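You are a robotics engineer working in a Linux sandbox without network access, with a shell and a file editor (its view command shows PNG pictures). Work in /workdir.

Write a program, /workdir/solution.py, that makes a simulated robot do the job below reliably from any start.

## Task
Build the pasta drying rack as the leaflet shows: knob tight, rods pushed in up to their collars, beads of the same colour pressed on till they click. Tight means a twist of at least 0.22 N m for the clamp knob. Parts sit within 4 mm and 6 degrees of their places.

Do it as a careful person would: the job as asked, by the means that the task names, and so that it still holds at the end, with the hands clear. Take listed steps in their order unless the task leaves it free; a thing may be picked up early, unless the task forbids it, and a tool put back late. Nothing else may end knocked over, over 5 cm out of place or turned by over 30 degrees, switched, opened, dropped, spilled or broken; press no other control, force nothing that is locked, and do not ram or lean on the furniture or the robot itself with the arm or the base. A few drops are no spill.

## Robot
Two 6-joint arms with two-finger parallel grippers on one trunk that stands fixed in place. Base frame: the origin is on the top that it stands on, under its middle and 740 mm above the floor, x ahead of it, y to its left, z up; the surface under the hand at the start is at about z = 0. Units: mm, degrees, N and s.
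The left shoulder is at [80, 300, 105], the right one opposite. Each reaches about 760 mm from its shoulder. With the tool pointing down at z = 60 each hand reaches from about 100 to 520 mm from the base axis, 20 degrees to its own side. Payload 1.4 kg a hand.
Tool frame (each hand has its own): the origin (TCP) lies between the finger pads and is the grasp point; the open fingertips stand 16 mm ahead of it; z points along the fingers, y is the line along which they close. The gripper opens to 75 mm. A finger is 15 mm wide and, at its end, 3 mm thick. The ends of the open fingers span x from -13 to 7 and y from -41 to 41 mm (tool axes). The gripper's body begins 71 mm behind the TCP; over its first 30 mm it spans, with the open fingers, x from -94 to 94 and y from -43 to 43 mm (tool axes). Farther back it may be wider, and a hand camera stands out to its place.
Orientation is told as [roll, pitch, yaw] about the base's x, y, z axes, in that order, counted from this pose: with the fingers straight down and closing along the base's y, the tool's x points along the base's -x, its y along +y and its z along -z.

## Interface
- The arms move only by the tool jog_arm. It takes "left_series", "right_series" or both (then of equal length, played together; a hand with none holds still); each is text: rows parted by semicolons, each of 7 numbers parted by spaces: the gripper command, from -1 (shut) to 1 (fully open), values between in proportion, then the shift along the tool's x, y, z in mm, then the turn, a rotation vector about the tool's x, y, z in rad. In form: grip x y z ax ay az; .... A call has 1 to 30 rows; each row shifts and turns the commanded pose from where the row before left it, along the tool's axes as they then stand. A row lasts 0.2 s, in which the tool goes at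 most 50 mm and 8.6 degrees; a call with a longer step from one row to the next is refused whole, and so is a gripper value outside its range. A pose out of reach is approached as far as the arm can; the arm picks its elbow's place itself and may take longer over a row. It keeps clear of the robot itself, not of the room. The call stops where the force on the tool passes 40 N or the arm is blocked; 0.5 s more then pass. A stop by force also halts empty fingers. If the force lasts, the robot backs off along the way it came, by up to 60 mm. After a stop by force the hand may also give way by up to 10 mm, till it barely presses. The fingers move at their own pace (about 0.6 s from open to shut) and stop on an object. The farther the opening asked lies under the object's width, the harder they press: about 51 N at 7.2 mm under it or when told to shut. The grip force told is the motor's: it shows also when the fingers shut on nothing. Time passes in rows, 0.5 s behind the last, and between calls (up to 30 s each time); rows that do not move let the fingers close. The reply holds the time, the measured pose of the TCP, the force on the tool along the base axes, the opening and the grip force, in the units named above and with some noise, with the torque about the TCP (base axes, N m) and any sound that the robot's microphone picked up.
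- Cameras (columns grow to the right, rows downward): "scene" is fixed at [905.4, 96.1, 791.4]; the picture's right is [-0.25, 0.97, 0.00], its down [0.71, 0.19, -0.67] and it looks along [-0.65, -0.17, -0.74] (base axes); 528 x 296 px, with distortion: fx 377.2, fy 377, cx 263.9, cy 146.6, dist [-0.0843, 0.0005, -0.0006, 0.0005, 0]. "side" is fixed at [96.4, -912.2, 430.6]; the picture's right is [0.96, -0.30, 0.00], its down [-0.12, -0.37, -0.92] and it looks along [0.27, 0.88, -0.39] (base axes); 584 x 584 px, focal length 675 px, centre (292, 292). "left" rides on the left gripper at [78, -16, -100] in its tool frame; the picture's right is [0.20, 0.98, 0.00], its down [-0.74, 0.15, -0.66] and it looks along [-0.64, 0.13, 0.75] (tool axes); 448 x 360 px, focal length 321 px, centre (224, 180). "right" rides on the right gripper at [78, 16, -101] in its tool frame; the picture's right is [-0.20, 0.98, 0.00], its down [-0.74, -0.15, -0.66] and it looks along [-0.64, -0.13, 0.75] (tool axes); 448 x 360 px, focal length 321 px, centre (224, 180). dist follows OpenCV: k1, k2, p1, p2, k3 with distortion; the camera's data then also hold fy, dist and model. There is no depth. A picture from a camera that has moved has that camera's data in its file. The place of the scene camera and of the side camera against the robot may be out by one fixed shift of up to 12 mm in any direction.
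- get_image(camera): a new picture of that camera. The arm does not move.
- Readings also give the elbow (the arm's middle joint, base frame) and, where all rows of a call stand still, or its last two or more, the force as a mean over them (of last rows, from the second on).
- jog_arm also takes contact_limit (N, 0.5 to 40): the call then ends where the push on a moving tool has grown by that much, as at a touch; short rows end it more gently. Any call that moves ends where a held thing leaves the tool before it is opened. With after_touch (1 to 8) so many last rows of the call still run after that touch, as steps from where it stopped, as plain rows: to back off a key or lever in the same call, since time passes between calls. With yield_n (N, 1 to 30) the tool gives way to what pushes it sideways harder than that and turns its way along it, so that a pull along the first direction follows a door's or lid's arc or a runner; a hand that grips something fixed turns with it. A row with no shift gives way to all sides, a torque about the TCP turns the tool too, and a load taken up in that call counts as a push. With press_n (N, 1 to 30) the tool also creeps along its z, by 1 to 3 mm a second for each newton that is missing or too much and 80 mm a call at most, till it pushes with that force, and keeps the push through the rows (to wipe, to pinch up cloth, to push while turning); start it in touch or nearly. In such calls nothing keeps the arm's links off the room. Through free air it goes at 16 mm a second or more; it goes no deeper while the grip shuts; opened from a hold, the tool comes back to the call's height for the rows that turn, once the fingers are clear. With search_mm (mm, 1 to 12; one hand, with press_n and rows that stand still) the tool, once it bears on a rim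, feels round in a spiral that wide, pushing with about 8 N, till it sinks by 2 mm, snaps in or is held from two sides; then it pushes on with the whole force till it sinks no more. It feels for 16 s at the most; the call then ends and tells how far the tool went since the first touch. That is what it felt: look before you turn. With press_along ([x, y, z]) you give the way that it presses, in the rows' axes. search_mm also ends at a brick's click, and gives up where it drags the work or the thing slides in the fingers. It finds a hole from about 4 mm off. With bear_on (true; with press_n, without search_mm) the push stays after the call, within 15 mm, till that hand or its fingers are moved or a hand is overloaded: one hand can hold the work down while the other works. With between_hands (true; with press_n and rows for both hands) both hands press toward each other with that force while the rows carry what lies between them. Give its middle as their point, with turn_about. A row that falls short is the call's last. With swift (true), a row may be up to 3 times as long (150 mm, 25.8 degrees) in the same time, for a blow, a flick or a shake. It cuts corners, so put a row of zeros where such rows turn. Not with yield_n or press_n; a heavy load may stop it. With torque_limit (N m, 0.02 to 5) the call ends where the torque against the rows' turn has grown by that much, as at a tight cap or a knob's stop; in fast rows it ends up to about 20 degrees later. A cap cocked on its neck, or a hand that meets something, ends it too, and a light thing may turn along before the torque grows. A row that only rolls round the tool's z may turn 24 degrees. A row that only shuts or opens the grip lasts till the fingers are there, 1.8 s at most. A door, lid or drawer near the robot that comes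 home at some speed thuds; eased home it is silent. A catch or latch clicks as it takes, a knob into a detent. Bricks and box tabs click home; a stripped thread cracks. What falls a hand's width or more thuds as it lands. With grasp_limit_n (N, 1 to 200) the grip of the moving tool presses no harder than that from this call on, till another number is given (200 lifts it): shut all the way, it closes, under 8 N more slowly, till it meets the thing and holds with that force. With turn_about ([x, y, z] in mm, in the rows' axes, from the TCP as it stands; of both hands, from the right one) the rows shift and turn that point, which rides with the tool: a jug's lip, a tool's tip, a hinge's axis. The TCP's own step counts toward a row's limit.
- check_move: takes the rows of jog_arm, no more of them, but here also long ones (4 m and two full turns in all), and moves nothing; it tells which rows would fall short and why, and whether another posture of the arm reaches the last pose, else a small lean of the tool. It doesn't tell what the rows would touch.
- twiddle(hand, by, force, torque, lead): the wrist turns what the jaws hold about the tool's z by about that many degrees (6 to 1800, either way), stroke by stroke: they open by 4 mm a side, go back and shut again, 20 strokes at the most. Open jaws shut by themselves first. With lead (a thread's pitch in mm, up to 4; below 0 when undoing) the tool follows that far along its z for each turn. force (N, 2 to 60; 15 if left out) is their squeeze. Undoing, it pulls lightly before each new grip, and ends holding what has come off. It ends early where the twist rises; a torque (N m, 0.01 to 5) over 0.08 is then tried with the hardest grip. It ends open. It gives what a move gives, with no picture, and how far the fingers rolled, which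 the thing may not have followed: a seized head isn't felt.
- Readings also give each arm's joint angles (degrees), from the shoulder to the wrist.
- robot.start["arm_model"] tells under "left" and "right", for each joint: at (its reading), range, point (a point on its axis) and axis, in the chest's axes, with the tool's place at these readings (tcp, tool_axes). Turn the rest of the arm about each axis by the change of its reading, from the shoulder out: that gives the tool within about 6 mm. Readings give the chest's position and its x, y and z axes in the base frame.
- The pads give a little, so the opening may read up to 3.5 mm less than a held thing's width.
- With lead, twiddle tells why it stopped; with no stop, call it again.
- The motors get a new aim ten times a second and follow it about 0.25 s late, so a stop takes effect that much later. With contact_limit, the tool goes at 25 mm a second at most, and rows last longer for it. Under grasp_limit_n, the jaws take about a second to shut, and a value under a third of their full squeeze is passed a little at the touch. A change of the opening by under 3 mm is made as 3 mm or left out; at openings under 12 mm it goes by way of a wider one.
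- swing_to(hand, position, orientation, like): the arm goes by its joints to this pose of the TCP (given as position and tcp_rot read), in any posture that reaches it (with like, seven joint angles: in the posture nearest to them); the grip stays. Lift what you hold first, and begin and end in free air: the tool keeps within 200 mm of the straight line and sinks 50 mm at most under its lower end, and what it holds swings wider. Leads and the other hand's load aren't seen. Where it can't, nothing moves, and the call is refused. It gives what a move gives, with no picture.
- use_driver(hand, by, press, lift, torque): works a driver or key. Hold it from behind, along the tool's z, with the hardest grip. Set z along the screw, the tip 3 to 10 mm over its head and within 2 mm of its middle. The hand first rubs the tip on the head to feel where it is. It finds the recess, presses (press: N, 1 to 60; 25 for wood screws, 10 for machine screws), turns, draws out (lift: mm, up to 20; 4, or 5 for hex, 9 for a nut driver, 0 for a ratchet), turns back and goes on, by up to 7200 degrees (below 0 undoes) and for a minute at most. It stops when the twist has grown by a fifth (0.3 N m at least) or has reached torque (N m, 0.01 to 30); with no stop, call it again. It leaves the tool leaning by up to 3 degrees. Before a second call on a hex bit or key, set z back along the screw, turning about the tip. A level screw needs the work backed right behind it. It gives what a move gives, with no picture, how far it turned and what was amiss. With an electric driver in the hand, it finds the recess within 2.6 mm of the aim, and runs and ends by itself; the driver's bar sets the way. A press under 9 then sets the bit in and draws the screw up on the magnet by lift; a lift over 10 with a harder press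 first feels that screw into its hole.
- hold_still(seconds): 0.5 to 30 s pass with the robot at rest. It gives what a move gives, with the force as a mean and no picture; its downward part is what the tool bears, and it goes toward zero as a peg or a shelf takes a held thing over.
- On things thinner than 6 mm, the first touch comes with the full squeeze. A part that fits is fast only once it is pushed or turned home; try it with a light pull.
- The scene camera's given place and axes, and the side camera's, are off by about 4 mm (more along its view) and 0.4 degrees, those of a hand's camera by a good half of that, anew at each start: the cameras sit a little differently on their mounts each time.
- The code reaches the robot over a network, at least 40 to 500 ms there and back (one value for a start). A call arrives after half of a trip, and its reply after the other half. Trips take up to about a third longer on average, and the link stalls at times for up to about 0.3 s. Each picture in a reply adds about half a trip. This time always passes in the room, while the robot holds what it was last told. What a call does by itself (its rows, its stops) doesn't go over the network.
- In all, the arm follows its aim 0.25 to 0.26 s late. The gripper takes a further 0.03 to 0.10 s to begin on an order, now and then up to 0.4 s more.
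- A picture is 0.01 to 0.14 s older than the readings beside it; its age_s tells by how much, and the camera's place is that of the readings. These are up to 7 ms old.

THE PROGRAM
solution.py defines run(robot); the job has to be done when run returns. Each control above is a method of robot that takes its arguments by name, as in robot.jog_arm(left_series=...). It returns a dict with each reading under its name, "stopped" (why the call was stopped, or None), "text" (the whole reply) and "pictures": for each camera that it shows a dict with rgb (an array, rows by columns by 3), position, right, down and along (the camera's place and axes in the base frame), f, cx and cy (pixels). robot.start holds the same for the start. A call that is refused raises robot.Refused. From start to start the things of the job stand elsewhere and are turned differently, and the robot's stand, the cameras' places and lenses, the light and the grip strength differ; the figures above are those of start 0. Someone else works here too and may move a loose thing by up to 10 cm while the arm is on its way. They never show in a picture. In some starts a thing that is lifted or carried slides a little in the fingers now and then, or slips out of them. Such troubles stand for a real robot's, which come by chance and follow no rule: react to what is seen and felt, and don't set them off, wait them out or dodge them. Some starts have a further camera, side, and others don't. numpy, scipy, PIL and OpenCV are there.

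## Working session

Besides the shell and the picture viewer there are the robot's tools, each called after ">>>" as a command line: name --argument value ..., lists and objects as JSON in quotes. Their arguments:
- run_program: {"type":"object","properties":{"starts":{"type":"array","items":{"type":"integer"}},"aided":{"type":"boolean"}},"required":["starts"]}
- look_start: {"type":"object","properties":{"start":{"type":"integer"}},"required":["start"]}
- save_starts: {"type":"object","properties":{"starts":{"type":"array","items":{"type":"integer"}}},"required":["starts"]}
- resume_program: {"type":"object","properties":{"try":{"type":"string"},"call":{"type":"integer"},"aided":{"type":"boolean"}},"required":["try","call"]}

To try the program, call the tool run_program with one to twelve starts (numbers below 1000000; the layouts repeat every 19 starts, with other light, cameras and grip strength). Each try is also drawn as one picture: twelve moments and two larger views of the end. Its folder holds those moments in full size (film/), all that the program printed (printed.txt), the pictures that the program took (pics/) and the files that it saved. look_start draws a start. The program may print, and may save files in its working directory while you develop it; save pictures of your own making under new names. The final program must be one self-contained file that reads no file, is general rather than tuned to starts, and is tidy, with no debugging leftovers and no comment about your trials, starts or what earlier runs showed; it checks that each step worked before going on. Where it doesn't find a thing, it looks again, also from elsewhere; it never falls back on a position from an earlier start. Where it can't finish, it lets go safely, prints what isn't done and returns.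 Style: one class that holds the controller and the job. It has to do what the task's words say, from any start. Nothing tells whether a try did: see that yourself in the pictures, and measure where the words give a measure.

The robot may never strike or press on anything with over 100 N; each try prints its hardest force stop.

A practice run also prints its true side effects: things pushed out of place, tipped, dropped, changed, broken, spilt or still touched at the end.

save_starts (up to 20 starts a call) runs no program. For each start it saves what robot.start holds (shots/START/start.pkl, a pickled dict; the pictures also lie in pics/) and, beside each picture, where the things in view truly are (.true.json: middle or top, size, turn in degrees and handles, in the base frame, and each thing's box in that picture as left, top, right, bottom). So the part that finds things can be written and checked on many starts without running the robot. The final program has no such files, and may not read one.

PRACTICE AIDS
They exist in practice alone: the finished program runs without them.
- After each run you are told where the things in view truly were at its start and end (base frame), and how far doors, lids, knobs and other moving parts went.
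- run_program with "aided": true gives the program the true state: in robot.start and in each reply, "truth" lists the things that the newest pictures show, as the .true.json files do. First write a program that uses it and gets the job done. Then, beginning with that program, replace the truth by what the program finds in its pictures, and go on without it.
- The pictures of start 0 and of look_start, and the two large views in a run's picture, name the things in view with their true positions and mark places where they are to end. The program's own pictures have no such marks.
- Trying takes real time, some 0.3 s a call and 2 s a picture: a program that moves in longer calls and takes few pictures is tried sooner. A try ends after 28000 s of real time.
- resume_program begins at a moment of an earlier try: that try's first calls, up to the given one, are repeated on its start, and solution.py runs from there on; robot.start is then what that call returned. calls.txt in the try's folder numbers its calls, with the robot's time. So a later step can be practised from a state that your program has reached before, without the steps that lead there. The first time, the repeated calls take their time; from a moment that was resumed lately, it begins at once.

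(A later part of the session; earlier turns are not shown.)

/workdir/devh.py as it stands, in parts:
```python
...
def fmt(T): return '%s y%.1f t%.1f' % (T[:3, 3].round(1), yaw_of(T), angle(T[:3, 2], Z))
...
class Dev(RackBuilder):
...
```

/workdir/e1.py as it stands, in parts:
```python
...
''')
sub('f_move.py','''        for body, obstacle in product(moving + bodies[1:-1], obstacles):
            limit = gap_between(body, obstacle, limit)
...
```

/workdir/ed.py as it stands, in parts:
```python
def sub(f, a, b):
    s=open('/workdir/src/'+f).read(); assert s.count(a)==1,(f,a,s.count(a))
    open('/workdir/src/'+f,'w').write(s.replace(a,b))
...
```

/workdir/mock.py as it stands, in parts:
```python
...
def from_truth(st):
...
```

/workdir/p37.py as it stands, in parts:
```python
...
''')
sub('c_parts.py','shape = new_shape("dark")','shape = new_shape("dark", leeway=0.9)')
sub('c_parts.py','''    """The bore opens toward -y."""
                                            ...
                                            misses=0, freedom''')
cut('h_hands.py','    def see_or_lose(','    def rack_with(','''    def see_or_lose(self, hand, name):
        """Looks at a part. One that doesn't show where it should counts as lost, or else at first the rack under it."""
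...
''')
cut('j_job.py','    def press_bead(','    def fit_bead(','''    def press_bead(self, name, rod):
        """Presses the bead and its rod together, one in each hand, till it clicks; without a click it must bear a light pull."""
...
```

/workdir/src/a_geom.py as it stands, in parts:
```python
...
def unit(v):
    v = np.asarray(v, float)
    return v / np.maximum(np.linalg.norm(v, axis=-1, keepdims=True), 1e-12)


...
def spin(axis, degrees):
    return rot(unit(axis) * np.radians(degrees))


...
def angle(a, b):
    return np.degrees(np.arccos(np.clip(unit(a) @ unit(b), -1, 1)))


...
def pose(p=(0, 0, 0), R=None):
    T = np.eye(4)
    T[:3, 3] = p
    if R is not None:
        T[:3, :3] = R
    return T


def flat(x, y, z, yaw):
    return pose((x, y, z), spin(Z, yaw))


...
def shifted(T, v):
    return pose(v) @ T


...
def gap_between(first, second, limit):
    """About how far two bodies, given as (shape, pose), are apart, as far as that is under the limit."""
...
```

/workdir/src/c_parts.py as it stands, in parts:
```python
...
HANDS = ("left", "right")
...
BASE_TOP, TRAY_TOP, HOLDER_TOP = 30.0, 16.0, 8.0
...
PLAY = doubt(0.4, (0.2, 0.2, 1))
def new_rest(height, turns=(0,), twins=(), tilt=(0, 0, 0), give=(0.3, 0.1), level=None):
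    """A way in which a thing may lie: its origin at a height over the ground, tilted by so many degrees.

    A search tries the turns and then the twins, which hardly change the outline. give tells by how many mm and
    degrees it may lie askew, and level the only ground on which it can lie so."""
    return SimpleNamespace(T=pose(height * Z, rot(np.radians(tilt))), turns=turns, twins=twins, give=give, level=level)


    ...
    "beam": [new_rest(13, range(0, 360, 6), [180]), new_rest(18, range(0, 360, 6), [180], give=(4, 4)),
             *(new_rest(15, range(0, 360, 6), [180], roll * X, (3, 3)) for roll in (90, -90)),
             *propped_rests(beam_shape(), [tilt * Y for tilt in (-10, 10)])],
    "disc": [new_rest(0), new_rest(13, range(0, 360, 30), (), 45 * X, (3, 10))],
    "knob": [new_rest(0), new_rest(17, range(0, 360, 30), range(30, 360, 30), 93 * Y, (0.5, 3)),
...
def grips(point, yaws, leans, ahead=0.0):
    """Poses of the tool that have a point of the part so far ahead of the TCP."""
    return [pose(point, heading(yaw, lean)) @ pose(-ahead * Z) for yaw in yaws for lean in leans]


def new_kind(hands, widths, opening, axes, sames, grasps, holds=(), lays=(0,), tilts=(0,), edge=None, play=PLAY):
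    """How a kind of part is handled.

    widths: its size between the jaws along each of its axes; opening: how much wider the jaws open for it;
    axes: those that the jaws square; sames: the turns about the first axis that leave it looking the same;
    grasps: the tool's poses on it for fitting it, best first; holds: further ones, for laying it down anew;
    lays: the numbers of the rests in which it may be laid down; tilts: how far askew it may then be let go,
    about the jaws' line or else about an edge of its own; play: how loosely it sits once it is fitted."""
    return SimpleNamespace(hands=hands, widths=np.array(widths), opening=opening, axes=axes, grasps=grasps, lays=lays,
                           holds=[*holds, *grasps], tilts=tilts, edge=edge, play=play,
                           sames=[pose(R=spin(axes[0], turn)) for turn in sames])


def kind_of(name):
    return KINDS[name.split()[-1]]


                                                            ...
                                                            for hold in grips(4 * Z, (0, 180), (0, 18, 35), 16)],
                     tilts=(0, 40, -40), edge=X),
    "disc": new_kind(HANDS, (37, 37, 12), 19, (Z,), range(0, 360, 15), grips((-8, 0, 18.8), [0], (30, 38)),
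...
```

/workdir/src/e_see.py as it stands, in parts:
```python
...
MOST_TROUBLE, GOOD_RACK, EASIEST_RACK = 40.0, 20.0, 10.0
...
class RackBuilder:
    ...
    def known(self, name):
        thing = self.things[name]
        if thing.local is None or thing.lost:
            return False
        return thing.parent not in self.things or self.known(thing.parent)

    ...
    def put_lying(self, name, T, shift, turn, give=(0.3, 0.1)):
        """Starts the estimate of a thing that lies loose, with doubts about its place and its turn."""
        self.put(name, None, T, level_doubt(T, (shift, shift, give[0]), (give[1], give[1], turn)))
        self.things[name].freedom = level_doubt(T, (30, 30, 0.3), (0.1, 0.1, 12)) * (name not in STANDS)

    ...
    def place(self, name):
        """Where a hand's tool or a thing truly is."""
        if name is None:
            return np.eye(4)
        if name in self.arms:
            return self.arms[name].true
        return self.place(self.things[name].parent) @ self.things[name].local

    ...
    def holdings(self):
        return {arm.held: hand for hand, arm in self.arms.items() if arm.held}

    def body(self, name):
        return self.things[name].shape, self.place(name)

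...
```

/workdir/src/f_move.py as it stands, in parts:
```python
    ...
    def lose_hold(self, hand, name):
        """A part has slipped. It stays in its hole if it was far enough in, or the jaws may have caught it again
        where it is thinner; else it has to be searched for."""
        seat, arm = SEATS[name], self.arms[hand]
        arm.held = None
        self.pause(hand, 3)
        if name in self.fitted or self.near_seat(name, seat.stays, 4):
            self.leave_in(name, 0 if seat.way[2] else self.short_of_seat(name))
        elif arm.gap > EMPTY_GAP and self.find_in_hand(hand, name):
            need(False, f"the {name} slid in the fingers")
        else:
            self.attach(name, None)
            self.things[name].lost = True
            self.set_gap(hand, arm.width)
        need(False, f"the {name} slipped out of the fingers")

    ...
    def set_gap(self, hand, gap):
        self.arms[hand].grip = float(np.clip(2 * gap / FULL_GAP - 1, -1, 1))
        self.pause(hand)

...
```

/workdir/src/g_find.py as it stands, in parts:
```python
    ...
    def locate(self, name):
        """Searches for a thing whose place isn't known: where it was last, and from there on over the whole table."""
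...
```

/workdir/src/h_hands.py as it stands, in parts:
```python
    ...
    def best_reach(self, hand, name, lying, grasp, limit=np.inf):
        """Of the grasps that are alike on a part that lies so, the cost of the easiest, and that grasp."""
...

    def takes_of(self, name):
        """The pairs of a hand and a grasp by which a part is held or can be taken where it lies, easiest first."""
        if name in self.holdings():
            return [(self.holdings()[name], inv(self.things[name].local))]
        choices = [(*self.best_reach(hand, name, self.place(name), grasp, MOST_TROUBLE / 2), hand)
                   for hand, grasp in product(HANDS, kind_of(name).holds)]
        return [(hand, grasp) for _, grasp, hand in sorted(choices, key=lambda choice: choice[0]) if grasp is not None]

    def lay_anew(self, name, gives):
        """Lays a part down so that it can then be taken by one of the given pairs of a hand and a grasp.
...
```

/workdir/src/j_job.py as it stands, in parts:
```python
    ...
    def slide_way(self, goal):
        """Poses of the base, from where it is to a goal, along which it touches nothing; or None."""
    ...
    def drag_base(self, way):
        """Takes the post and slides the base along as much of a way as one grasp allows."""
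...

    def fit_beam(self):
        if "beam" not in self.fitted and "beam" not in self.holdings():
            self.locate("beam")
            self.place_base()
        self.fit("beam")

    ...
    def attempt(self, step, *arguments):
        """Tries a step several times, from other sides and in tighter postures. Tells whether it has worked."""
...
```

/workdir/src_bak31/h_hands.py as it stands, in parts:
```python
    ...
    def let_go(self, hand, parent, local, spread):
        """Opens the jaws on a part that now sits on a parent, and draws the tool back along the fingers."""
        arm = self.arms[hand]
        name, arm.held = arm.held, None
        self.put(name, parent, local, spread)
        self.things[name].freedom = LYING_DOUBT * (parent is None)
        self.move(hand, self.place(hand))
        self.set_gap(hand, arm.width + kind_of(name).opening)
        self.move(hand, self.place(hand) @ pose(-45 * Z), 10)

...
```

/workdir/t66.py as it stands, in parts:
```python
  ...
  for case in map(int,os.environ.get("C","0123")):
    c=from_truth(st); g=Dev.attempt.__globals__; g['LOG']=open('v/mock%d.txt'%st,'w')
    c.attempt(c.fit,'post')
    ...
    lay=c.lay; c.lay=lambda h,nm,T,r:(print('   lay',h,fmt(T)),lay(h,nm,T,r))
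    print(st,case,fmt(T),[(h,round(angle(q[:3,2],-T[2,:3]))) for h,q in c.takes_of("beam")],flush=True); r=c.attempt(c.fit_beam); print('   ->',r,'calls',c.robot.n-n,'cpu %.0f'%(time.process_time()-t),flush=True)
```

```bash
cd /workdir && cat src/b_vision.py; cat mock.py; grep -n -E "find beam|find post|TRUTH (beam|post)|LAY|LAID|FAIL" runs/045_start139/log.txt runs/045_start0/log.txt runs/045_start5/log.txt | cut -c1-230
```

```text
def ramp(value, low, high):
    return np.clip((value - low) / (high - low), 0, 1)


def paint_maps(rgb):
    """For each paint, how well each pixel agrees with it (0 to 1)."""
    smooth = cv2.GaussianBlur(rgb.astype(np.float32), (0, 0), 0.8)
    level = np.log(smooth + 6)
    warm, gold = level[..., 0] - level[..., 1], level[..., 1] - level[..., 2]
    bright = smooth.max(2)
    washed = ramp(bright, 235, 252)
    maps = {
        "any": np.ones_like(warm),
        "tray": ramp(warm - 0.1 * gold, 0.02, -0.06) * ramp(warm, -0.36, -0.26) * ramp(gold, 0.2, 0.32)
        * ramp(gold, 1.15, 0.95),
        "wood": ramp(gold + 0.25 * washed, 0.5, 0.6) * ramp(gold - 1.5 * warm, 0.05, 0.17) * ramp(bright, 35, 60)
        * ramp(warm + 0.2 * washed, 0.14, 0.22) * ramp(gold - 2 * warm - 0.15 * washed, 0.5, 0.35),
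        "brown": ramp(warm, 0.32, 0.42) * ramp(gold - 0.75 * warm, -0.1, 0.1),
        "dark": np.maximum(ramp(bright, 64, 44) * ramp(warm, 0.5, 0.4), ramp(bright, 155, 105) * ramp(warm, -0.05, 0.03)
                           * ramp(warm + gold + 0.005 * bright, 1.16, 1.04)),
        "paper": ramp(bright, 70, 110) * ramp(warm, -0.06, 0.0) * ramp(warm + gold, 0.62, 0.48) * ramp(gold, 0.0, 0.08),
        "red": ramp(warm, 0.35, 0.55) * ramp(gold - 0.75 * warm, 0.1, -0.05),
        "yellow": ramp(gold - 2 * warm, 0.35, 0.55) * ramp(warm, -0.06, 0.02) * ramp(gold, 0.55, 0.7)
        * ramp(bright, 50, 90),
        "green": ramp(warm - 0.5 * gold, -0.44, -0.6) * ramp(warm, -0.08, -0.18),
        "blue": ramp(gold + warm, 0.2, -0.05),
    }
    return np.stack([maps[name] for name in PAINTS], -1).astype(np.float32)


def new_view(picture):
    """A picture without its lens's distortion, with the camera's given pose and the paint maps."""
    rgb, centre = np.asarray(picture["rgb"]), np.array([picture["cx"], picture["cy"]]) - 0.5
    if picture.get("dist") is not None:
        lens = np.array([[picture["f"], 0, centre[0]], [0, picture["f"], centre[1]], [0, 0, 1]])
        rgb = cv2.undistort(rgb, lens, np.asarray(picture["dist"], float))
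    axes = Rotation.from_matrix(np.array([picture["right"], picture["down"], picture["along"]]).T).as_matrix()
    smooth = cv2.GaussianBlur(rgb.astype(np.float32), (0, 0), 0.6)
    return SimpleNamespace(T=pose(picture["position"], axes), f=picture["f"], centre=centre, rgb=rgb, smooth=smooth,
                           coarse=np.log(cv2.GaussianBlur(smooth, (0, 0), 1.0) + 30), paints=paint_maps(rgb))


def patched(shots):
    """One picture from (picture, bodies) pairs of a fixed camera, each pixel from where the bodies are farthest."""
    view, rooms = new_view(shots[0][0]), []
    for _, bodies in shots:
        free = np.ones(view.rgb.shape[:2], np.uint8)
        for shape, T in bodies:
            corners = np.clip(project(view, apply(T, shape.cloud)), -5000, 5000).astype(np.int32)
            cv2.fillConvexPoly(free, cv2.convexHull(corners), 0)
        rooms.append(cv2.distanceTransform(free, cv2.DIST_L2, 3) - cv2.distanceTransform(1 - free, cv2.DIST_L2, 3))
    choice = np.argmax(rooms, axis=0)[None, ..., None]
    return dict(shots[0][0], rgb=np.take_along_axis(np.array([shot[0]["rgb"] for shot in shots]), choice, 0)[0])


def paint_at(view, pixels, paints):
    """Agreement of the pixels (one row of them for each entry of paints) with those paints."""
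    height, width = view.rgb.shape[:2]
    column = np.clip(np.rint(pixels[..., 0]), 0, width - 1).astype(int)
    row = np.clip(np.rint(pixels[..., 1]), 0, height - 1).astype(int)
    return view.paints[row, column, paints.reshape((-1,) + (1,) * (pixels.ndim - 2))]


def outline(view, shape, T, blockers):
    """The shape's edge points that the view should show; borders are those at which their paint ends."""
    eye = view.T[:3, 3]
    points, outs, paints = visible_edges(shape, apply(inv(T), eye))
    world = apply(T, points)
    pixels = project(view, world)
    keep = in_frame(view, pixels, 4) & ((world - eye) @ view.T[:3, 2] > 20)
    keep[keep] = ~hidden(eye, world[keep], [(shape, T, -0.55), *blockers])
    world, outs = world[keep], outs[keep] @ T[:3, :3].T
    beyond = 2 * (world + 2 * outs) - eye
    alike = [(shape, T, 0), *(body for body in blockers if body[0].paint == shape.paint)]
    borders = (paints[keep] > 0) & ((paints[keep] != shape.paint) | ~hidden(eye, beyond, alike))
    return SimpleNamespace(points=points[keep], pixels=pixels[keep], normals=unit((outs @ view.T[:3, :3])[:, :2]),
                           outs=outs, paints=paints[keep], borders=borders, share=keep.sum() / max(len(keep), 1))


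def edge_profiles(view, edges, reach):
    """For the places along each edge point's normal: their worth with and nearly without the paint, and offsets."""
    steps = np.arange(-reach - 2, reach + 3)
    line = edges.pixels[:, None] + steps[:, None] * edges.normals[:, None]
    along = edges.normals[:, None, ::-1] * (1.2, -1.2)
    colour = sum(sample(view.smooth, line + k * along) for k in (-1, 0, 1)) / 3
    slope = np.linalg.norm(colour[:, 2:] - colour[:, :-2], axis=2)
    before, middle, after = slope[:, :-2], slope[:, 1:-1], slope[:, 2:]
    peak = (middle >= before) & (middle > after)
    places = steps[2:-2] + np.where(peak, 0.5 * (after - before) / np.maximum(2 * middle - before - after, 1e-3), 0)
    contrast = middle / (colour[:, 2:-2].mean(2) + 30)
    own = paint_at(view, line[:, 2:-2] - 2 * edges.normals[:, None], edges.paints)
    own *= 1 - edges.borders[:, None] * paint_at(view, line[:, 2:-2] + 2.5 * edges.normals[:, None], edges.paints)
    strength = peak * ramp(contrast, 0.05, 0.2) * in_frame(view, line[:, 2:-2])
    return strength * (0.35 + 0.65 * own), strength * (0.75 + 0.25 * own), places


def edge_slopes(view, T, edges):
    """How far each edge point moves along its normal, in pixels, for a nudge of the shape."""
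    in_view = inv(view.T) @ T
    local = apply(in_view, edges.points)
    n, depth = edges.normals, local[:, 2:]
    push = np.c_[n, -(n * local[:, :2]).sum(1, keepdims=True) / depth] * view.f / depth @ in_view[:3, :3]
    return np.c_[push, np.cross(edges.points, push)]


def fit_edges(view, shape, start, expected, spread, blockers, reach=8):
    """Fits a shape to the picture's edges, from start on, held to expected by the covariance spread."""
    T, firmness = start, np.linalg.inv(spread + np.diag([1e-4] * 3 + [1e-8] * 3))
    for reach in (reach, max(reach // 2, 3), 3, 2):
        edges = outline(view, shape, T, blockers)
        if len(edges.points) < 10:
            return None
        worth, strength, places = edge_profiles(view, edges, reach + 1)
        slopes, pull = edge_slopes(view, T, edges), offset(T, expected)
        rows, step = np.arange(len(worth)), np.zeros(6)
        for width in np.geomspace(reach * 0.6, max(reach * 0.2, 0.6), 5):
            miss = places - (slopes @ step)[:, None]
            votes = worth / (1 + (miss / width) ** 2) ** 2
            best = votes.argmax(1)
            weight = votes[rows, best] / (0.6 + width) ** 2
            information = slopes.T @ (slopes * weight[:, None])
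            step = np.linalg.solve(information + firmness, slopes.T @ (weight * places[rows, best]) + firmness @ pull)
        T = nudge(T, step)
    leeway = max(shape.leeway * view.f / np.linalg.norm(apply(T, shape.centre) - view.T[:3, 3]), 1.3)
    support = (strength * np.exp(-(miss / leeway) ** 2)).max(1)
    colours = paint_at(view, edges.pixels - 2 * edges.normals, edges.paints)[edges.paints >= PAINTS.index("red")]
    return SimpleNamespace(T=T, information=information, match=support.mean(), count=len(support), edges=edges,
                           support=support, colours=colours)


def best_fit(view, shape, starts, expected, spread, blockers, reach):
    fits = [fit_edges(view, shape, start, expected, spread, blockers, reach) for start in starts]
    return max(filter(None, fits), key=lambda fit: fit.match * fit.count ** 0.3, default=None)


def bore_vote(view, shape, T, blockers):
    """Up to 1 where a view shows a shape's dark bore at the end at which T has it, down to -1 where at the other."""
    facing = unit(apply(inv(T), view.T[:3, 3]))[1]
    rings = np.array([2 * ring(Y, 12), 6.3 * ring(Y, 12)])
    ends = np.sign(facing) * shape.high[1] + np.linspace(-1.2, 1.2, 5)
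    points = apply(T, [rings + end * Y for end in ends])
    pixels = project(view, points)
    if not shape.bored or not in_frame(view, pixels).all() or hidden(view.T[:3, 3], points[2, 1], blockers).any():
        return 0
    bright = sample(view.smooth, pixels).max(-1) + 10
    dark = np.log(np.percentile(bright[:, 1], 20, axis=1) / bright[:, 0].mean(1)).max()
    return -np.sign(facing) * ramp(abs(facing), 0.2, 0.5) * np.clip((dark - 0.2 * abs(facing)) / 0.15, -1, 1)


def sight_doubt(view, fit):
    """How wrong a fit's distance may be, since blur and rounded edges change a thing's size in the picture."""
    sight = apply(inv(fit.T), view.T[:3, 3]) - fit.edges.points.mean(0)
    sight = np.r_[sight * 0.6 / np.ptp(fit.edges.pixels, axis=0).mean(), 0, 0, 0]
    return np.outer(sight, sight)


def border_score(view, inner, outer, paints):
    """For points just inside and outside of a border: how well the picture shows the paint ending there."""
    inner, outer = project(view, inner), project(view, outer)
    seen = in_frame(view, inner) & in_frame(view, outer)
    contrast = ramp(np.linalg.norm(sample(view.coarse, inner) - sample(view.coarse, outer), axis=-1), 0.08, 0.3)
    return (seen * (0.3 * contrast + 0.7 * (paint_at(view, inner, paints) - paint_at(view, outer, paints)))).sum(0)


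def border_points(view, shape, T, count):
    """Some points on a shape's borders, whether in the picture or not, their ways outward and their paints."""
    wide = SimpleNamespace(T=pose(view.T[:3, 3], align(Z, T[:3, 3] - view.T[:3, 3])), f=0.1, centre=view.centre,
                           rgb=view.rgb)
    edges = outline(wide, shape, T, [])
    rows = np.flatnonzero(edges.borders)
    if len(rows):
        shares = np.cumsum(np.bincount(edges.paints[rows])[edges.paints[rows]] ** -0.6)
        rows = rows[np.searchsorted(shares, np.linspace(0, shares[-1], count))]
    return apply(T, edges.points[rows]), edges.outs[rows], edges.paints[rows]


def search_places(view, shape, rests, centre, reach, step, count=5):
    """The likeliest poses of a shape that lies as one of the rests, shifted to within reach of centre."""
    cells = int(np.ceil(reach / 80))
    middles = (np.arange(cells) - (cells - 1) / 2) * 2 * reach / cells
    shifts, found = grid(*[np.arange(-reach / cells, reach / cells + 1, step)] * 2, 0), []
    for middle, rest in product(grid(centre[0] + middles, centre[1] + middles, 0), rests):
        points, outs, paints = border_points(view, shape, shifted(rest, middle), 60)
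        points, outs = points[:, None] + shifts, 0.7 * step * outs[:, None]
        score = border_score(view, points - outs, points + outs, paints) / 60
        found.append((score.max(), shifted(rest, middle + shifts[score.argmax()])))
    return sorted(found, key=lambda entry: -entry[0])[:count]


def search_tilt(views, bodies):
    """The turn of a camera, the same in all of its views, by which they agree best with the known bodies."""
    turns = Rotation.from_rotvec(np.radians(grid(*[np.arange(-9, 9.1, 0.75)] * 2, np.arange(-7.5, 8, 1.5))))
    score = 0
    for view, (shape, T) in product(views, bodies):
        points, outs, paints = border_points(view, shape, T, 50)
        ends = [np.einsum("kji,nj->nki", turns.as_matrix(), apply(inv(view.T), points + side * outs))
                for side in (-6, 6)]
        score = score + border_score(view, *(apply(view.T, end) for end in ends), paints)
    return turns[score.argmax()].as_matrix()
# kinematic stand-in for the robot, to test the planning offline
from off import *
class Fake:
    Refused=RuntimeError
    def __init__(s,c): s.c=c; s.n=0; s.t=0; s.truth={}; s.calls=[]; s.strokes=0
    def reply(s):
        r=dict(stopped=None,text='',time=s.t,pictures={})
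        for h,a in s.c.arms.items():
            q=np.zeros(7); q[a.joints]=a.q; T=a.reading
            r.update({h+'_position':T[:3,3],h+'_tcp_rot':Rotation.from_matrix(T[:3,:3]@TOOL_DOWN).as_euler('xyz',degrees=True),h+'_joint angles':q,h+'_finger_gap':a.gap,h+'_force':np.zeros(3),h+'_moment':[0,0,.6],h+'_finger_force':0})
        return r
    def jog_arm(s,**k):
        s.n+=1; r=s.reply()
        for h,a in s.c.arms.items():
            if h+'_series' not in k: continue
            T=a.command; q=a.q
            for i,row in enumerate(k[h+'_series'].split(';')):
                v=np.array(row.split(),float); T=nudge(T,v[1:]); q2=solve_joints(a,T,q); s.t+=.2
                assert size_of(v[1:])[0]<=50 and size_of(v[1:])[1]<=8.6,size_of(v[1:])
                if q2 is None or joint_room(a,q2)<0: r['text']='out of reach: row %d'%(i+1); T=chain(a,q)[0]; break
                q=q2
            Q=np.zeros(7); Q[a.joints]=q; gap=(v[0]+1)/2*FULL_GAP
            for n,t in sorted(s.c.things.items(),key=lambda e:e[0]!='knob'):
                kind=KINDS.get(n.split()[-1])
                if kind and t.local is not None and gap<5 and gap_between((t.shape,s.c.place(n)),(tube_shape(np.zeros(3),14*Z,3),s.c.place(h)),5)<3: gap=width_in(n,inv(s.c.place(n))@s.c.place(h))-1
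            if a.held and v[0]==-1: gap=a.width
            r.update({h+'_position':T[:3,3],h+'_tcp_rot':Rotation.from_matrix(T[:3,:3]@TOOL_DOWN).as_euler('xyz',degrees=True),h+'_joint angles':Q,h+'_finger_gap':gap})
        if 'torque_limit' in k:
            s.strokes+=1
            if s.strokes>22: r['stopped']='torque'
        if len(k)==2 and 'left_series' in k and 'right_series' in k: r['heard']='snap'
        s.t+=.5; return r
def mock(c):
    c.robot=Fake(c); c.marks={}; c.look=lambda hand,*names: {n:True for n in names}; c.dump=lambda:None; return c
def LEAN(T):
    d=T['clamp disc']; tr=truth_poses(T)['tray']; l=apply(inv(tr),d['centre']); k=np.abs(l[:2]).argmax(); out=tr[:3,k]*np.sign(l[k])
    return pose(d['centre'],spin(np.cross(Z,out),d['tilt']))@pose(-6*Z)
def from_truth(st):
    d,T=load(st); c=Dev(Rec(SimpleNamespace(start=d,Refused=RuntimeError))); mock(c)
    for n,P in truth_poses(T).items():
        if n=='knob' and T['clamp knob']['foot_top_z'][0]<5: P=pose((*P[:2,3],0))@UPSIDE_DOWN
        if n=='disc' and T['clamp disc']['tilt']>20: P=LEAN(T)
        c.put_lying(n,P,1,.3)
    for h,a in c.arms.items():
        q=c.lookout(h,-10); a.q=q; a.command=a.reading=chain(a,q)[0]; c.refresh(h)
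    c.passed=['survey']; return c
runs/045_start139/log.txt:71:   find beam True 19.1s [(0.81, [386, 161, 29], 6, 0), (0.81, [386, 155, 29], 6, 0), (0.81, [386, 155, 29], 0, 0), (0.81, [386, 155, 29], 0, 0)]
runs/045_start139/log.txt:99:   find post True 8.5s [(0.83, [453, 331, 4], 0, 0), (0.83, [453, 331, 4], 0, 0), (0.82, [452, 332, 4], 5, 0), (0.82, [452, 332, 4], 5, 0)]
runs/045_start139/log.txt:121:!!! FAIL the post slipped out of the fingers
runs/045_start139/log.txt:123:      TRUTH post [216  42  23] y177 t102 e[200 -42 129]
runs/045_start139/log.txt:128:   find post False 141.6s [(0.4, [505, 103, 63], -174, 109), (0.4, [504, 101, 63], -170, 109), (0.36, [511, 109, 62], 90, 109), (0.29, [499, 103, 62], 78, 109)]
runs/045_start139/log.txt:133:   find post False 207.1s [(0.28, [504, 78, 62], 138, 109), (0.26, [528, 96, 33], 132, 99), (0.25, [498, 60, 62], 126, 109), (0.24, [522, 84, 38], -144, 99)]
runs/045_start139/log.txt:137:   find post True 145.5s [(0.77, [306, 36, 33], -96, 99), (0.77, [304, 25, 33], -99, 99), (0.77, [304, 25, 33], -99, 99), (0.76, [306, 24, 33], -102, 99)]
runs/045_start139/log.txt:142:   find post True 15.4s [(0.81, [303, 30, 33], -96, 99), (0.81, [302, 23, 33], -100, 99), (0.8, [303, 36, 33], -96, 99), (0.8, [303, 26, 33], -99, 99)]
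runs/045_start139/log.txt:143:   LAY ANEW post
runs/045_start139/log.txt:144:!!! FAIL no hand can move the post
runs/045_start139/log.txt:149:   LAY ANEW post
runs/045_start139/log.txt:150:!!! FAIL no hand can move the post
runs/045_start139/log.txt:159:   find post True 158.4s [(0.76, [302, 24, 33], -102, 99), (0.76, [302, 24, 33], -102, 99), (0.76, [302, 24, 33], -102, 99), (0.76, [302, 24, 33], -102, 99)]
runs/045_start139/log.txt:164:   find post True 25.9s [(0.66, [303, 23, 33], -102, 99), (0.66, [303, 23, 33], -102, 99), (0.63, [299, 33, 62], -98, 109), (0.63, [299, 33, 62], -98, 109)]
runs/045_start139/log.txt:208:      TRUTH post [387  -1  99] y-93 t0 e[ 2  0 -1]
runs/045_start0/log.txt:71:   find beam True 19.5s [(0.79, [394, 116, 29], 6, 0), (0.79, [394, 116, 29], 0, 0), (0.79, [394, 110, 29], 0, 0), (0.79, [393, 114, 29], 0, 0)]
runs/045_start0/log.txt:98:   find post True 8.4s [(0.86, [474, 280, 4], -4, 0), (0.86, [474, 280, 4], -4, 0), (0.86, [473, 280, 4], -4, 0), (0.86, [473, 280, 4], -4, 0)]
runs/045_start0/log.txt:164:      TRUTH post [394 -35  99] y-180 t0 e[-1  0 -1]
runs/045_start0/log.txt:215:!!! FAIL the beam slipped out of the fingers
runs/045_start0/log.txt:223:   find beam True 143.5s [(0.58, [360, 43, 15], 6, 90), (0.58, [360, 31, 15], -6, 90), (0.58, [359, 36, 15], -1, 90), (0.58, [359, 36, 15], -1, 90)]
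runs/045_start0/log.txt:228:   find beam True 13.0s [(0.81, [361, 36, 15], 179, 90), (0.81, [361, 36, 15], 179, 90), (0.81, [361, 36, 15], -1, 90), (0.81, [361, 36, 15], -1, 90)]
runs/045_start0/log.txt:229:   LAY ANEW beam
runs/045_start0/log.txt:252:   LAID beam [454.6 362.8  13. ] y-1.0 t0.0 cpu 25
runs/045_start0/log.txt:306:      TRUTH beam [365 -66 151] y-91 t0 e[0 2 0]
runs/045_start5/log.txt:72:   find beam True 25.2s [(0.81, [331, 114, 29], 0, 0), (0.81, [331, 114, 29], 0, 0), (0.81, [331, 114, 29], 0, 0), (0.81, [331, 114, 29], -6, 0)]
runs/045_start5/log.txt:100:   find post True 6.0s [(0.85, [413, 278, 4], 0, 0), (0.85, [413, 278, 4], 0, 0), (0.85, [413, 278, 4], 0, 0), (0.85, [413, 278, 4], 0, 0)]
runs/045_start5/log.txt:147:      TRUTH post [313 -36  99] y-84 t0 e[ 0  0 -1]
runs/045_start5/log.txt:168:!!! FAIL the beam slipped out of the fingers
runs/045_start5/log.txt:170:      TRUTH beam [313  86  29] y-79 t0 e[  2   6 198] | red bead [248 202  26] y160 t90 e[0 1 0] | yellow bead [303 202  26] y160 t90 e[0 1 0] | green bead [248 277  26] y160 t90 e[0 1 0] | blue bead [3
runs/045_start5/log.txt:177:   find beam True 105.9s [(0.75, [313, 87, 34], 11, 0), (0.75, [313, 87, 34], 11, 0), (0.75, [313, 87, 34], 11, 0), (0.74, [321, 80, 18], 12, 0)]
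runs/045_start5/log.txt:182:   find beam True 24.8s [(0.79, [313, 87, 34], 12, 0), (0.79, [313, 87, 34], 6, 0), (0.79, [313, 86, 34], 11, 0), (0.79, [313, 86, 34], 11, 0)]
```

```bash
cd /workdir && cat off.py rerec.py t67.py t65.py; grep -n "def slid" -A8 src/a_geom.py; sed -n 160,200p runs/045_start7/log.txt | cut -c1-200
```

```text
# offline: load the whole source + harness, replay recorded calls
import sys,glob,pickle,os
for _f in sorted(glob.glob('/workdir/src/[a-y]_*.py')): globals().setdefault('_src',[]).append(open(_f).read())
exec(compile(''.join(_src)+open('/workdir/devh.py').read(),'src','exec'))
from mont import mont
from lib import load
from dev import draw,rundir,tpose
from shapes_dev import NAMES
LOG=sys.stdout; CKS=False
def runlog(n,st=None):
    L=pickle.load(open(rundir(n,st)+'/log.pkl','rb'))
    for c in L['calls']:
        for p in c[3].get('pictures',{}).values():
            if 'jpg' in p: p['rgb']=cv2.imdecode(p['jpg'],1)
    return L
class Replay:
    Refused=RuntimeError
    def __init__(s,L): s.start=L['start']; s.it=iter(L['calls']); s.fake=not any(c[2].get('camera')=='scene' for c in L['calls'])
    def __getattr__(s,k):
        def call(**kw):
            if kw.get('camera')=='scene' and s.fake: return s.start
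            c=next(s.it); assert c[1]==k,(c[0],c[1],k); return c[3]
        return call
def truth_poses(t):
    o={NAMES[n][0]:tpose(v,NAMES[n][2],NAMES[n][1]) for n,v in t.items() if n in NAMES}
    if 'pasta drying rack leaflet' in t: o['leaflet']=tpose(t['pasta drying rack leaflet'],0,90)@pose((-96.5,0,0))
    return o
def overlay(L,n,marks=None,scale=1,crop=None,gamma=.7):
    c=[c for c in L['calls'] if c[0]==n][0]; cam=c[2]['camera']; v=SimpleNamespace(rgb=c[3]['pictures'][cam]['rgb']); it=[]
    for name,ok,px,sup in (L['marks'] if marks is None else marks).get(n,[]):
        it+=[(px[sup>.25],(255,0,0) if ok else (255,255,0)),(px[sup<=.25],(0,0,255))]
    im=draw(v,it,scale,crop,gamma,cam in HANDS); cv2.putText(im,'%d %s'%(n,cam),(4,16),0,.55,(0,255,255),2); return im
def ck(n,tag,st=None):
    k,d=pickle.load(open(rundir(n,st)+'/ck_%s.pkl'%tag,'rb')); c=Dev.__new__(Dev); c.__dict__.update(d); upgrade(c); return c
def errors(c,T):
    o=[]
    for n,P in T.items():
        if not c.known(n): o.append(n+' MISSING'); continue
        per=1 if n in('disc','knob') else 180 if n in ('base','post') else 360
        o.append('%s %s %.0f'%(n,(c.place(n)-P)[:3,3].round().astype(int),wrap(yaw_of(c.place(n))-yaw_of(P),per)))
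    return ' | '.join(o)
# exact replay of a run with its own program, to record the estimator's operations
import sys,os,pickle,cv2
from dev import rundir
d=rundir(int(sys.argv[1]),int(sys.argv[2])); L=pickle.load(open(d+'/log.pkl','rb'))
src=open(d+'/solution.py').read()+'\n'+open('/workdir/oprec.py').read()
G={'__name__':'x'}; exec(compile(src,'sol','exec'),G); G['CKS']=False; G['LOG']=open('/workdir/v/rerec%s.txt'%sys.argv[2],'w')
import glob
PICS=iter(sorted((p for p in glob.glob(d+'/pics/*.png') if '/000_' not in p),key=lambda p:int(os.path.basename(p).split('_')[0])))
class R:
    class Refused(Exception): pass
    start=L['start']; it=iter(L['calls'])
    def __getattr__(s,k):
        def call(**kw):
            c=next(s.it); assert c[1]==k and c[2].get('camera')==kw.get('camera'),(c[0],c[1],k); r=dict(c[3])
            if k=='get_image':
                cam=kw['camera']; r['pictures']={cam:dict(r['pictures'][cam],rgb=cv2.imread(next(PICS))[...,::-1].copy())}
            return r
        return call
G['Dev'].dump=lambda s:None
c=G['Dev'](G['Rec'](R()))
try: c.build()
except BaseException as e: print('ended',repr(e))
print(c.robot.n,len(L['calls'])); pickle.dump(G['OPS'],open(d+'/ops.pkl','wb'))
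from mock import *
sh=beam_shape()
for ahead,z in ((16,4),(16,3),(17,4)):
  for lean in (0,18,35):
    g=pose(R=spin(X,90))@grips(z*Z,[0],[lean],ahead)[0]
    depth=apply(pose(R=spin(X,-90))@g,hand_shape(26).cloud)[:,2].min()
    r=[]
    for tilt in (34,37,40,43):
        best=[]
        for s in (1,-1):
            a=turned(g,spin(X,s*tilt),sh.centre); T=pose((13+0.2*tilt)*Z)@a
            best.append(apply(T,hand_shape(46).cloud)[:,2].min())
        r.append(round(max(best),1))
    print(ahead,z,lean,'deepest %.1f'%depth,r)
from mock import *
import json,glob
c=from_truth(3); d='runs/043_start480019/pics/'
def load(k):
    p=json.load(open(d+k+'.json')); p['rgb']=cv2.imread(d+k+'.png')[...,::-1].copy()
    for a in('position','right','down','along'): p[a]=np.array(p[a])
    return p
arm=c.arms['left']; out=[]; sh=c.things['post'].shape
rng=np.random.default_rng(0)
for k in ['055_left','058_left','061_left','075_left','105_left','185_left']:
    view=new_view(load(k)); tool=view.T@inv(arm.mount)
    view.camera,view.hand,view.fingers,view.bodies='left camera','left',hand_shape(16,False),[]
    bl=[(view.fingers,tool,0.7)]; fits=[]; t=time.process_time()
    for z,x,lean,yaw in product(range(130,175,7),range(-21,22,7),range(-30,71,10),(0,90)):
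        T=tool@inv(pose((0,0,z),heading(yaw,lean))@pose((x,0,-10)))
        axes=adjoint(inv(T)@tool)
        fits.append(fit_edges(view,sh,T,T,axes@doubt((5,2,5),(4,5,6))@axes.T,bl,9))
    fits=sorted(filter(None,fits),key=lambda f:-f.match*f.count**0.3)
    for f in fits[:3]:
        L=inv(tool)@f.T
        print(k,'%.0fs'%(time.process_time()-t),'tip in post',np.round(apply(inv(L),12*Z),1),'post z in tool',np.round(L[:3,2],2),'post y',np.round(L[:3,1],2),'match %.2f n %d'%(f.match,f.count))
    im=cv2.imread(d+k+'.png')
    for u in outline(view,sh,fits[0].T,bl).pixels: cv2.circle(im,tuple(np.round(u).astype(int)),1,(0,255,0),-1)
    out.append(im[:, 110:340])
cv2.imwrite('v/a.png',np.hstack(out))
132:def slid(T, goal):
133-    """T slid and turned on its level till it is nearest to the goal."""
134-    return pose((*goal[:2, 3], T[2, 3]), rot(rotvec(goal[:3, :3] @ T[:3, :3].T) * Z) @ T[:3, :3])
135-
136-
137-def blend(A, B, share):
138-    step = rotvec(A[:3, :3].T @ B[:3, :3]) * share
139-    return pose(A[:3, 3] + share * (B[:3, 3] - A[:3, 3]), A[:3, :3] @ rot(step))
140-
#67 t144 PIC left
    beam         True m0.68 n37 d[-0.2 -0.1  0.1] [0.1 0.2 0.1] -> [379.9 166.2  55.6] y1.6 t1.4
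#68 t148 l 12r  d[ -15.4 -143.1  158.6] at[364.3  23.  219.7] dq[ 0.1  0.4 -0.8 -0.2  0.3  0.3] F[ 0.   0.  -0.3] M[0.02, 0.02, 0.0] g29.3 
#69 t151 l 8r  d[56.  98.6 -0.7] at[420.3 121.5 218.9] dq[-0.2 -0.1  0.4 -1.2  0.1 -0.2] F[-0.4 -0.2 -0.9] M[0.08, 0.03, 0.07] g29.3 
#70 t152 l 1r  d[ 1.5 -0.8  0.4] at[421.8 120.8 219.4] dq[-0.3 -0.2  0.3 -0.8 -0.  -0.2] F[-0.9 -0.6 -0.4] M[0.06, 0.04, -0.03] g41.2 heard: thud
#72 t155 l 3r  d[0. 0. 0.] at[421.8 120.9 219.4] dq[-0.3 -0.2  0.4 -0.8 -0.1 -0.2] F[-0.4 -0.1  0.4] M[0.0, 0.06, 0.0] g0.0 
#73 t156 l 1r  d[ 0.5 -0.4  0.7] at[422.3 120.5 220.1] dq[-0.3 -0.1  0.4 -0.6  0.  -0.1] F[-1.4  0.5 -0.9] M[-0.01, 0.03, -0.01] g29.1 
!!! FAIL the beam slipped out of the fingers
=== RECOVER
      TRUTH beam [406 110  24] y-96 t25 e[ 16  11 190]
#74 t157 l 1r  d[ 0.9 -0.8  0.7] at[423.2 119.6 220.8] dq[-0.1 -0.   0.2 -0.6 -0.  -0. ] F[-0.4  0.6 -0.5] M[0.0, 0.03, 0.05] g29.1 
#74 t157 r 1r  d[ 0.  -0.8  0.5] at[ 247.8 -332.9  206.5] dq[ 0.2 -0.1 -0.  -0.   0.3  0.4] F[0.4 0.  0.1] M[0.05, 0.03, -0.02] g75.0 
#75 t159 l 8r  d[-78.7  22.1 -69.9] at[344.5 141.7 151. ] dq[-0.3  0.1  0.2 -0.  -0.3 -0.3] F[-1.9 -0.3 -1.4] M[0.03, -0.03, 0.03] g29.1 
#76 t159 PIC left
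   find beam False 110.2s [(0.39, [398, 109, 32], -6, 10), (0.36, [399, 113, 32], -7, 10), (0.36, [399, 113, 32], -7, 10), (0.36, [397, 114, 32], -7, 10)]
#77 t191 l 3r  d[27.2 20.7 -1.2] at[371.8 162.3 150.1] dq[-0.5 -0.2  0.4  0.  -0.3 -0.2] F[ 4.2 -1.9  2.8] M[-0.01, 0.03, -0.05] g29.1 
#78 t191 PIC left
   find beam False 148.3s [(0.35, [391, 118, 48], -7, 10), (0.35, [391, 118, 48], -7, 10), (0.35, [391, 118, 48], -7, 10), (0.34, [390, 120, 48], -6, 10)]
#79 t224 l 7r  d[-17.  -71.9  11.2] at[355.2  90.7 161.3] dq[ 0.6 -0.5  0.3 -0.2  0.1  0.2] F[ 1.8 -0.3  1.3] M[0.02, 0.05, 0.05] g29.1 
#80 t224 PIC left
   find beam False 103.7s [(0.34, [588, -126, 32], -38, 10), (0.3, [408, 108, 18], -6, 0), (0.3, [408, 106, 18], -4, 0), (0.29, [420, 23, 45], 82, 90)]
#81 t256 l 6r  d[-127.1   86.2  -11.9] at[228.3 177.2 149.2] dq[-0.1 -0.6  0.3  0.4 -0.1  0.2] F[ 2.  -0.6  1.7] M[-0.01, 0.03, -0.04] g29.1 
#82 t256 PIC left
   find beam False 81.2s [(0.32, [377, 120, 48], -6, 10), (0.31, [409, 106, 18], -4, 0), (0.31, [372, 120, 48], -6, 10), (0.29, [408, 108, 18], 0, 0)]
#83 t289 l 5r  d[  -5.9 -107.1   33.5] at[222.4  70.3 182.5] dq[ 0.2  0.  -0.2  0.2  0.   0.2] F[ 2.1 -1.3  1.1] M[0.03, -0.01, 0.02] g29.1 
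#84 t289 PIC left
    beam         True m0.86 n382 d[-3.7  2.3  7. ] [24.5  3.5  0.7] -> [407.9 108.1  18.2] y-6.0 t0.6
   find beam True 96.1s [(0.6, [408, 108, 18], -6, 0), (0.55, [413, 108, 18], -5, 0), (0.55, [413, 108, 18], -5, 0), (0.52, [416, 107, 18], -5, 0)]
#85 t322 l 10r  d[ 73.7   7.1 -31.5] at[296.   77.7 150.8] dq[-0.3 -0.2  0.3 -0.1  0.1  0.4] F[ 0.8 -1.1  0.6] M[0.07, 0.04, -0.05] g29.1 
#86 t322 PIC left
    beam         True m0.89 n295 d[-2.   1.8  6.3] [24.4  3.2  0.8] -> [407.8 108.2  18.2] y-6.0 t0.6
    beam         True m0.86 n380 d[-3.2  1.9  6.5] [23.9  3.4  0.6] -> [407.7 108.3  18.4] y-6.0 t1.1
   find beam True 22.6s [(0.61, [408, 108, 18], -6, 0), (0.6, [414, 108, 18], -6, 0), (0.59, [406, 107, 18], -5, 0), (0.57, [407, 108, 18], -5, 0)]
   LAY ANEW beam
!!! FAIL no hand can move the beam
=== RECOVER
      TRUTH beam [406 110  24] y-96 t25 e[ 2 -2 -6]
#87 t345 l 29r  d[ 1.9  1.4 -0.9] at[224.3  71.8 181.4] dq[ 0.3  0.1 -0.3  0.3 -0.3 -0.2] F[1.7 0.  0.6] M[0.01, 0.0, -0.05] g29.1 
#87 t345 r 1r  d[ 0.  -0.4  0.2] at[ 247.6 -333.3  206.8] dq[ 0.1 -0.1 -0.1 -0.1  0.2  0.3] F[ 0.1  0.  -1.1] M[0.01, 0.01, 0.02] g75.0 
   LAY ANEW beam
!!! FAIL no hand can move the beam
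```

```bash
cd /workdir && python3 - <<'EOF'
from PIL import Image
fs=['096_left','099_left','102_left','105_left','108_left','113_left']
import os
print(sorted(os.listdir('runs/045_start7/pics'))[-20:])
im=Image.new('RGB',(448*3,720))
for i,f in enumerate(fs): im.paste(Image.open('runs/045_start7/pics/%s.png'%f).convert('RGB'),(448*(i%3),360*(i//3)))
im.save('v/w7.png')
EOF
```

```text
['074_left.json', '074_left.png', '076_left.json', '076_left.png', '082_left.json', '082_left.png', '093_left.json', '093_left.png', '096_left.json', '096_left.png', '099_left.json', '099_left.png', '102_left.json', '102_left.png', '105_left.json', '105_left.png', '108_left.json', '108_left.png', '113_left.json', '113_left.png']
```

View /workdir/v/w7.png

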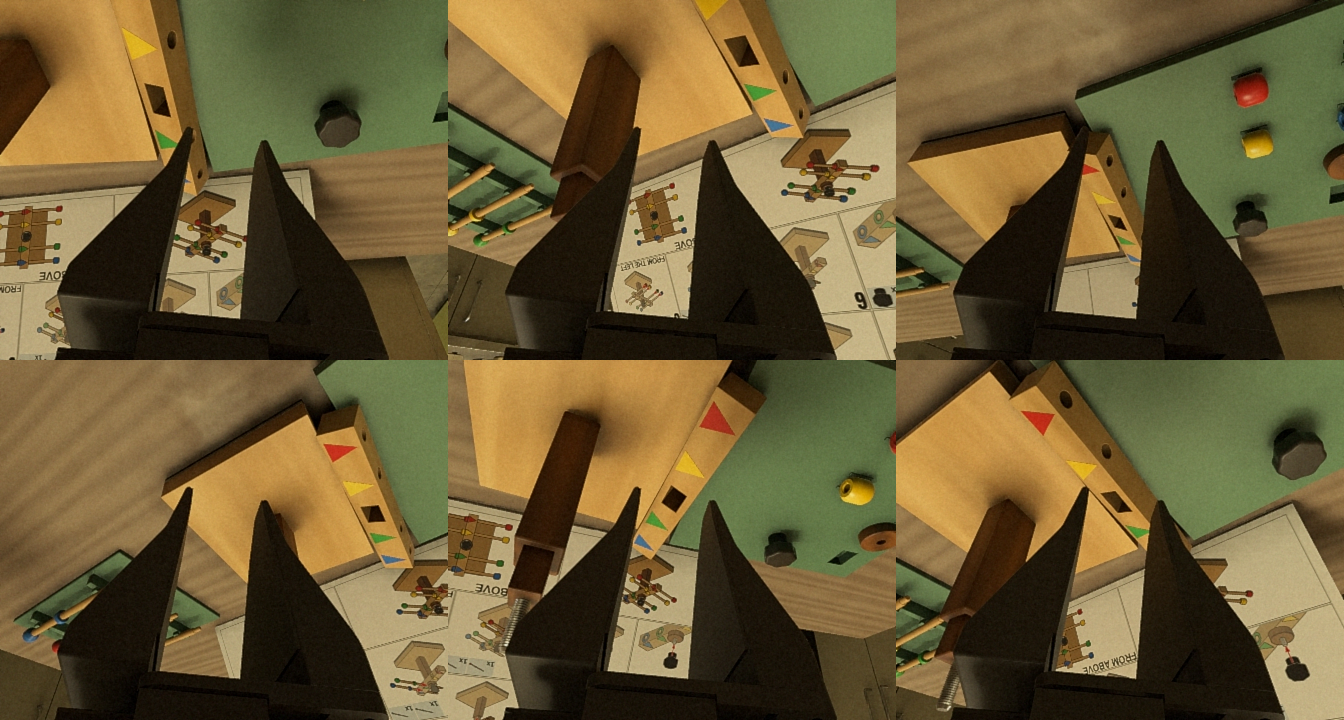

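```bash
cd /workdir && cp -r src src_bak45 && cat > e45.py <<'EOF'
from ed import *
sub('c_parts.py','''             *(new_rest(15, range(0, 360, 6), [180], roll * X, (3, 3)) for roll in (90, -90)),
''','''             *(new_rest(15, range(0, 360, 6), [180], roll * X, (3, 3)) for roll in (90, -90)),
             *(new_rest(23, range(0, 360, 6), [180], roll * X, (4, 8), level=0) for roll in (25, -25, 65, -65)),
''')
sub('c_parts.py','''def new_kind(hands, widths, opening, axes, sames, grasps, holds=(), lays=(0,), tilts=(0,), edge=None, play=PLAY):''',
'''def new_kind(hands, widths, opening, axes, sames, grasps, holds=(), spares=(), lays=(0,), tilts=(0,), edge=None,
             play=PLAY):''')
sub('c_parts.py','''    lays: the numbers of the rests in which''','''    spares: less sure ones, for where none of those can be had;
    lays: the numbers of the rests in which''')
sub('c_parts.py','''holds=[*holds, *grasps], tilts=tilts,''','''holds=[*holds, *grasps], spares=spares, tilts=tilts,''')
sub('c_parts.py','''                     tilts=(0, 40, -40), edge=X),''','''                     [hold for x in (-35, 35, -65, 65) for hold in grips((x, 0, 7), (0, 180), (0, 20, 35, 48))]
                     + grips(2 * Z, (0, 180), (0, 18, 35), 16), tilts=(0, 40, -40), edge=X),''')
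sub('h_hands.py','''        choices = [(*self.best_reach(hand, name, self.place(name), grasp, MOST_TROUBLE / 2), hand)
                   for hand, grasp in product(HANDS, kind_of(name).holds)]
        return [(hand, grasp) for _, grasp, hand in sorted(choices, key=lambda choice: choice[0]) if grasp is not None]
''','''        return self.takes_by(name, kind_of(name).holds) or self.takes_by(name, kind_of(name).spares)
''')
sub('h_hands.py','''    def takes_of(self, name):
        """The pairs of a hand and a grasp by which a part is held or can be taken where it lies, easiest first."""
''','''    def takes_by(self, name, grasps):
        choices = [(*self.best_reach(hand, name, self.place(name), grasp, MOST_TROUBLE / 2), hand)
                   for hand, grasp in product(HANDS, grasps)]
        return [(hand, grasp) for _, grasp, hand in sorted(choices, key=lambda choice: choice[0]) if grasp is not None]

    def takes_of(self, name):
        """The pairs of a hand and a grasp by which a part is held or can be taken where it lies, easiest first."""
''')
sub('f_move.py','''            self.set_gap(hand, arm.width)
''','''            self.set_gap(hand, arm.width + kind_of(name).opening)
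''')
sub('j_job.py','''    def fit_beam(self):
        if "beam" not in self.fitted and "beam" not in self.holdings():
            self.locate("beam")
''','''    def free_beam(self):
        """Slides the base away from a beam that lies too near it for the fingers, and lays the beam elsewhere."""
        base, beam = self.place("base"), self.place("beam")
        if beam[2, 3] > BASE_TOP + 5 or gap_between(self.body("base"), self.body("beam"), 15) >= 15:
            return
        across = unit(np.cross(beam[:3, 0], Z))
        way = self.slide_way(shifted(base, 35 * across * np.sign(across @ (base - beam)[:3, 3])))
        if way:
            self.drag_base(way)
            self.things["beam"].lost = True
            self.locate("beam")
            self.lay_anew("beam", list(product(HANDS, kind_of("beam").grasps)))

    def fit_beam(self):
        if "beam" not in self.fitted and "beam" not in self.holdings():
            self.locate("beam")
            if not self.takes_of("beam"):
                self.free_beam()
''')
EOF
python3 e45.py && ./mk.sh dev s45.py && cat > t68.py <<'EOF'
from mock import *
for st,T in [(2,None),(7,None)][int(sys.argv[1]):][:1]:
    c=from_truth(st); g=Dev.attempt.__globals__; g['LOG']=open('v/mock%d.txt'%st,'w')
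    c.attempt(c.fit,'post')
    if st==2:
        c.put_lying('base',flat(262,-71,0,-2),1,.3); cases=[flat(272,-29,43,-11),flat(262,-40,43,-2),flat(240,-105,43,5)]
    else: cases=[flat(406,110,24,-6)@pose(R=spin(X,25))]
    for T in cases:
        c.put_lying('beam',T,1,1); t=time.process_time()
        print(st,fmt(T),[(h,q[:3,3].round().tolist(),round(angle(q[:3,2],-T[2,:3]))) for h,q in c.takes_of("beam")],'cpu %.0f'%(time.process_time()-t),flush=True)
    c.put_lying('beam',cases[0],1,1)
    lay=c.lay; c.lay=lambda h,nm,T,r:(print('   lay',h,fmt(T)),lay(h,nm,T,r))
    db=c.drag_base; c.drag_base=lambda w:(print('   drag',fmt(w[-1])),db(w))
    def loc(n):
        if not c.known(n): c.put_lying('beam',flat(406,103,13,-6),1,1); print('relocated')
    c.locate=loc
    r=c.attempt(c.fit_beam); print('   ->',r,'cpu %.0f'%(time.process_time()-t),flush=True)
EOF
(timeout 150 python3 t68.py 0 & timeout 150 python3 t68.py 1; wait)
```

```text
2510 solution.py
7 [406. 110.  24.] y-6.0 t25.0 [] cpu 1
2 [272. -29.  43.] y-11.0 t0.0 [('right', [35.0, 0.0, 7.0], 0), ('right', [-35.0, 0.0, 7.0], 0), ('left', [65.0, 0.0, 7.0], 20), ('right', [65.0, 0.0, 7.0], 20), ('left', [35.0, 0.0, 7.0], 0)] cpu 1
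2 [262. -40.  43.] y-2.0 t0.0 [('right', [35.0, 0.0, 7.0], 0), ('left', [35.0, 0.0, 7.0], 0), ('left', [-35.0, 0.0, 7.0], 0), ('right', [-35.0, 0.0, 7.0], 0)] cpu 1
2 [ 240. -105.   43.] y5.0 t0.0 [('right', [-35.0, 0.0, 7.0], 48), ('right', [-65.0, 0.0, 7.0], 48), ('right', [65.0, 0.0, 7.0], 0), ('right', [-65.0, 0.0, 7.0], 35), ('left', [-65.0, 0.0, 7.0], 35)] cpu 1
   lay right [140.  55.  13.] y75.0 t0.0
   -> True cpu 12
   drag [361.3 -15.8   0. ] y-6.0 t0.0
relocated
Trouble: no hand can move the beam
Trouble: no hand can move the beam
Trouble: no hand can move the beam
relocated
Trouble: no hand can move the beam
relocated
Trouble: no hand can move the beam
relocated
Trouble: no hand can move the beam
relocated
Trouble: no hand can move the beam
relocated
Trouble: no hand can move the beam
relocated
Trouble: no hand can move the beam
relocated
Trouble: no hand can move the beam
   -> False cpu 31
```

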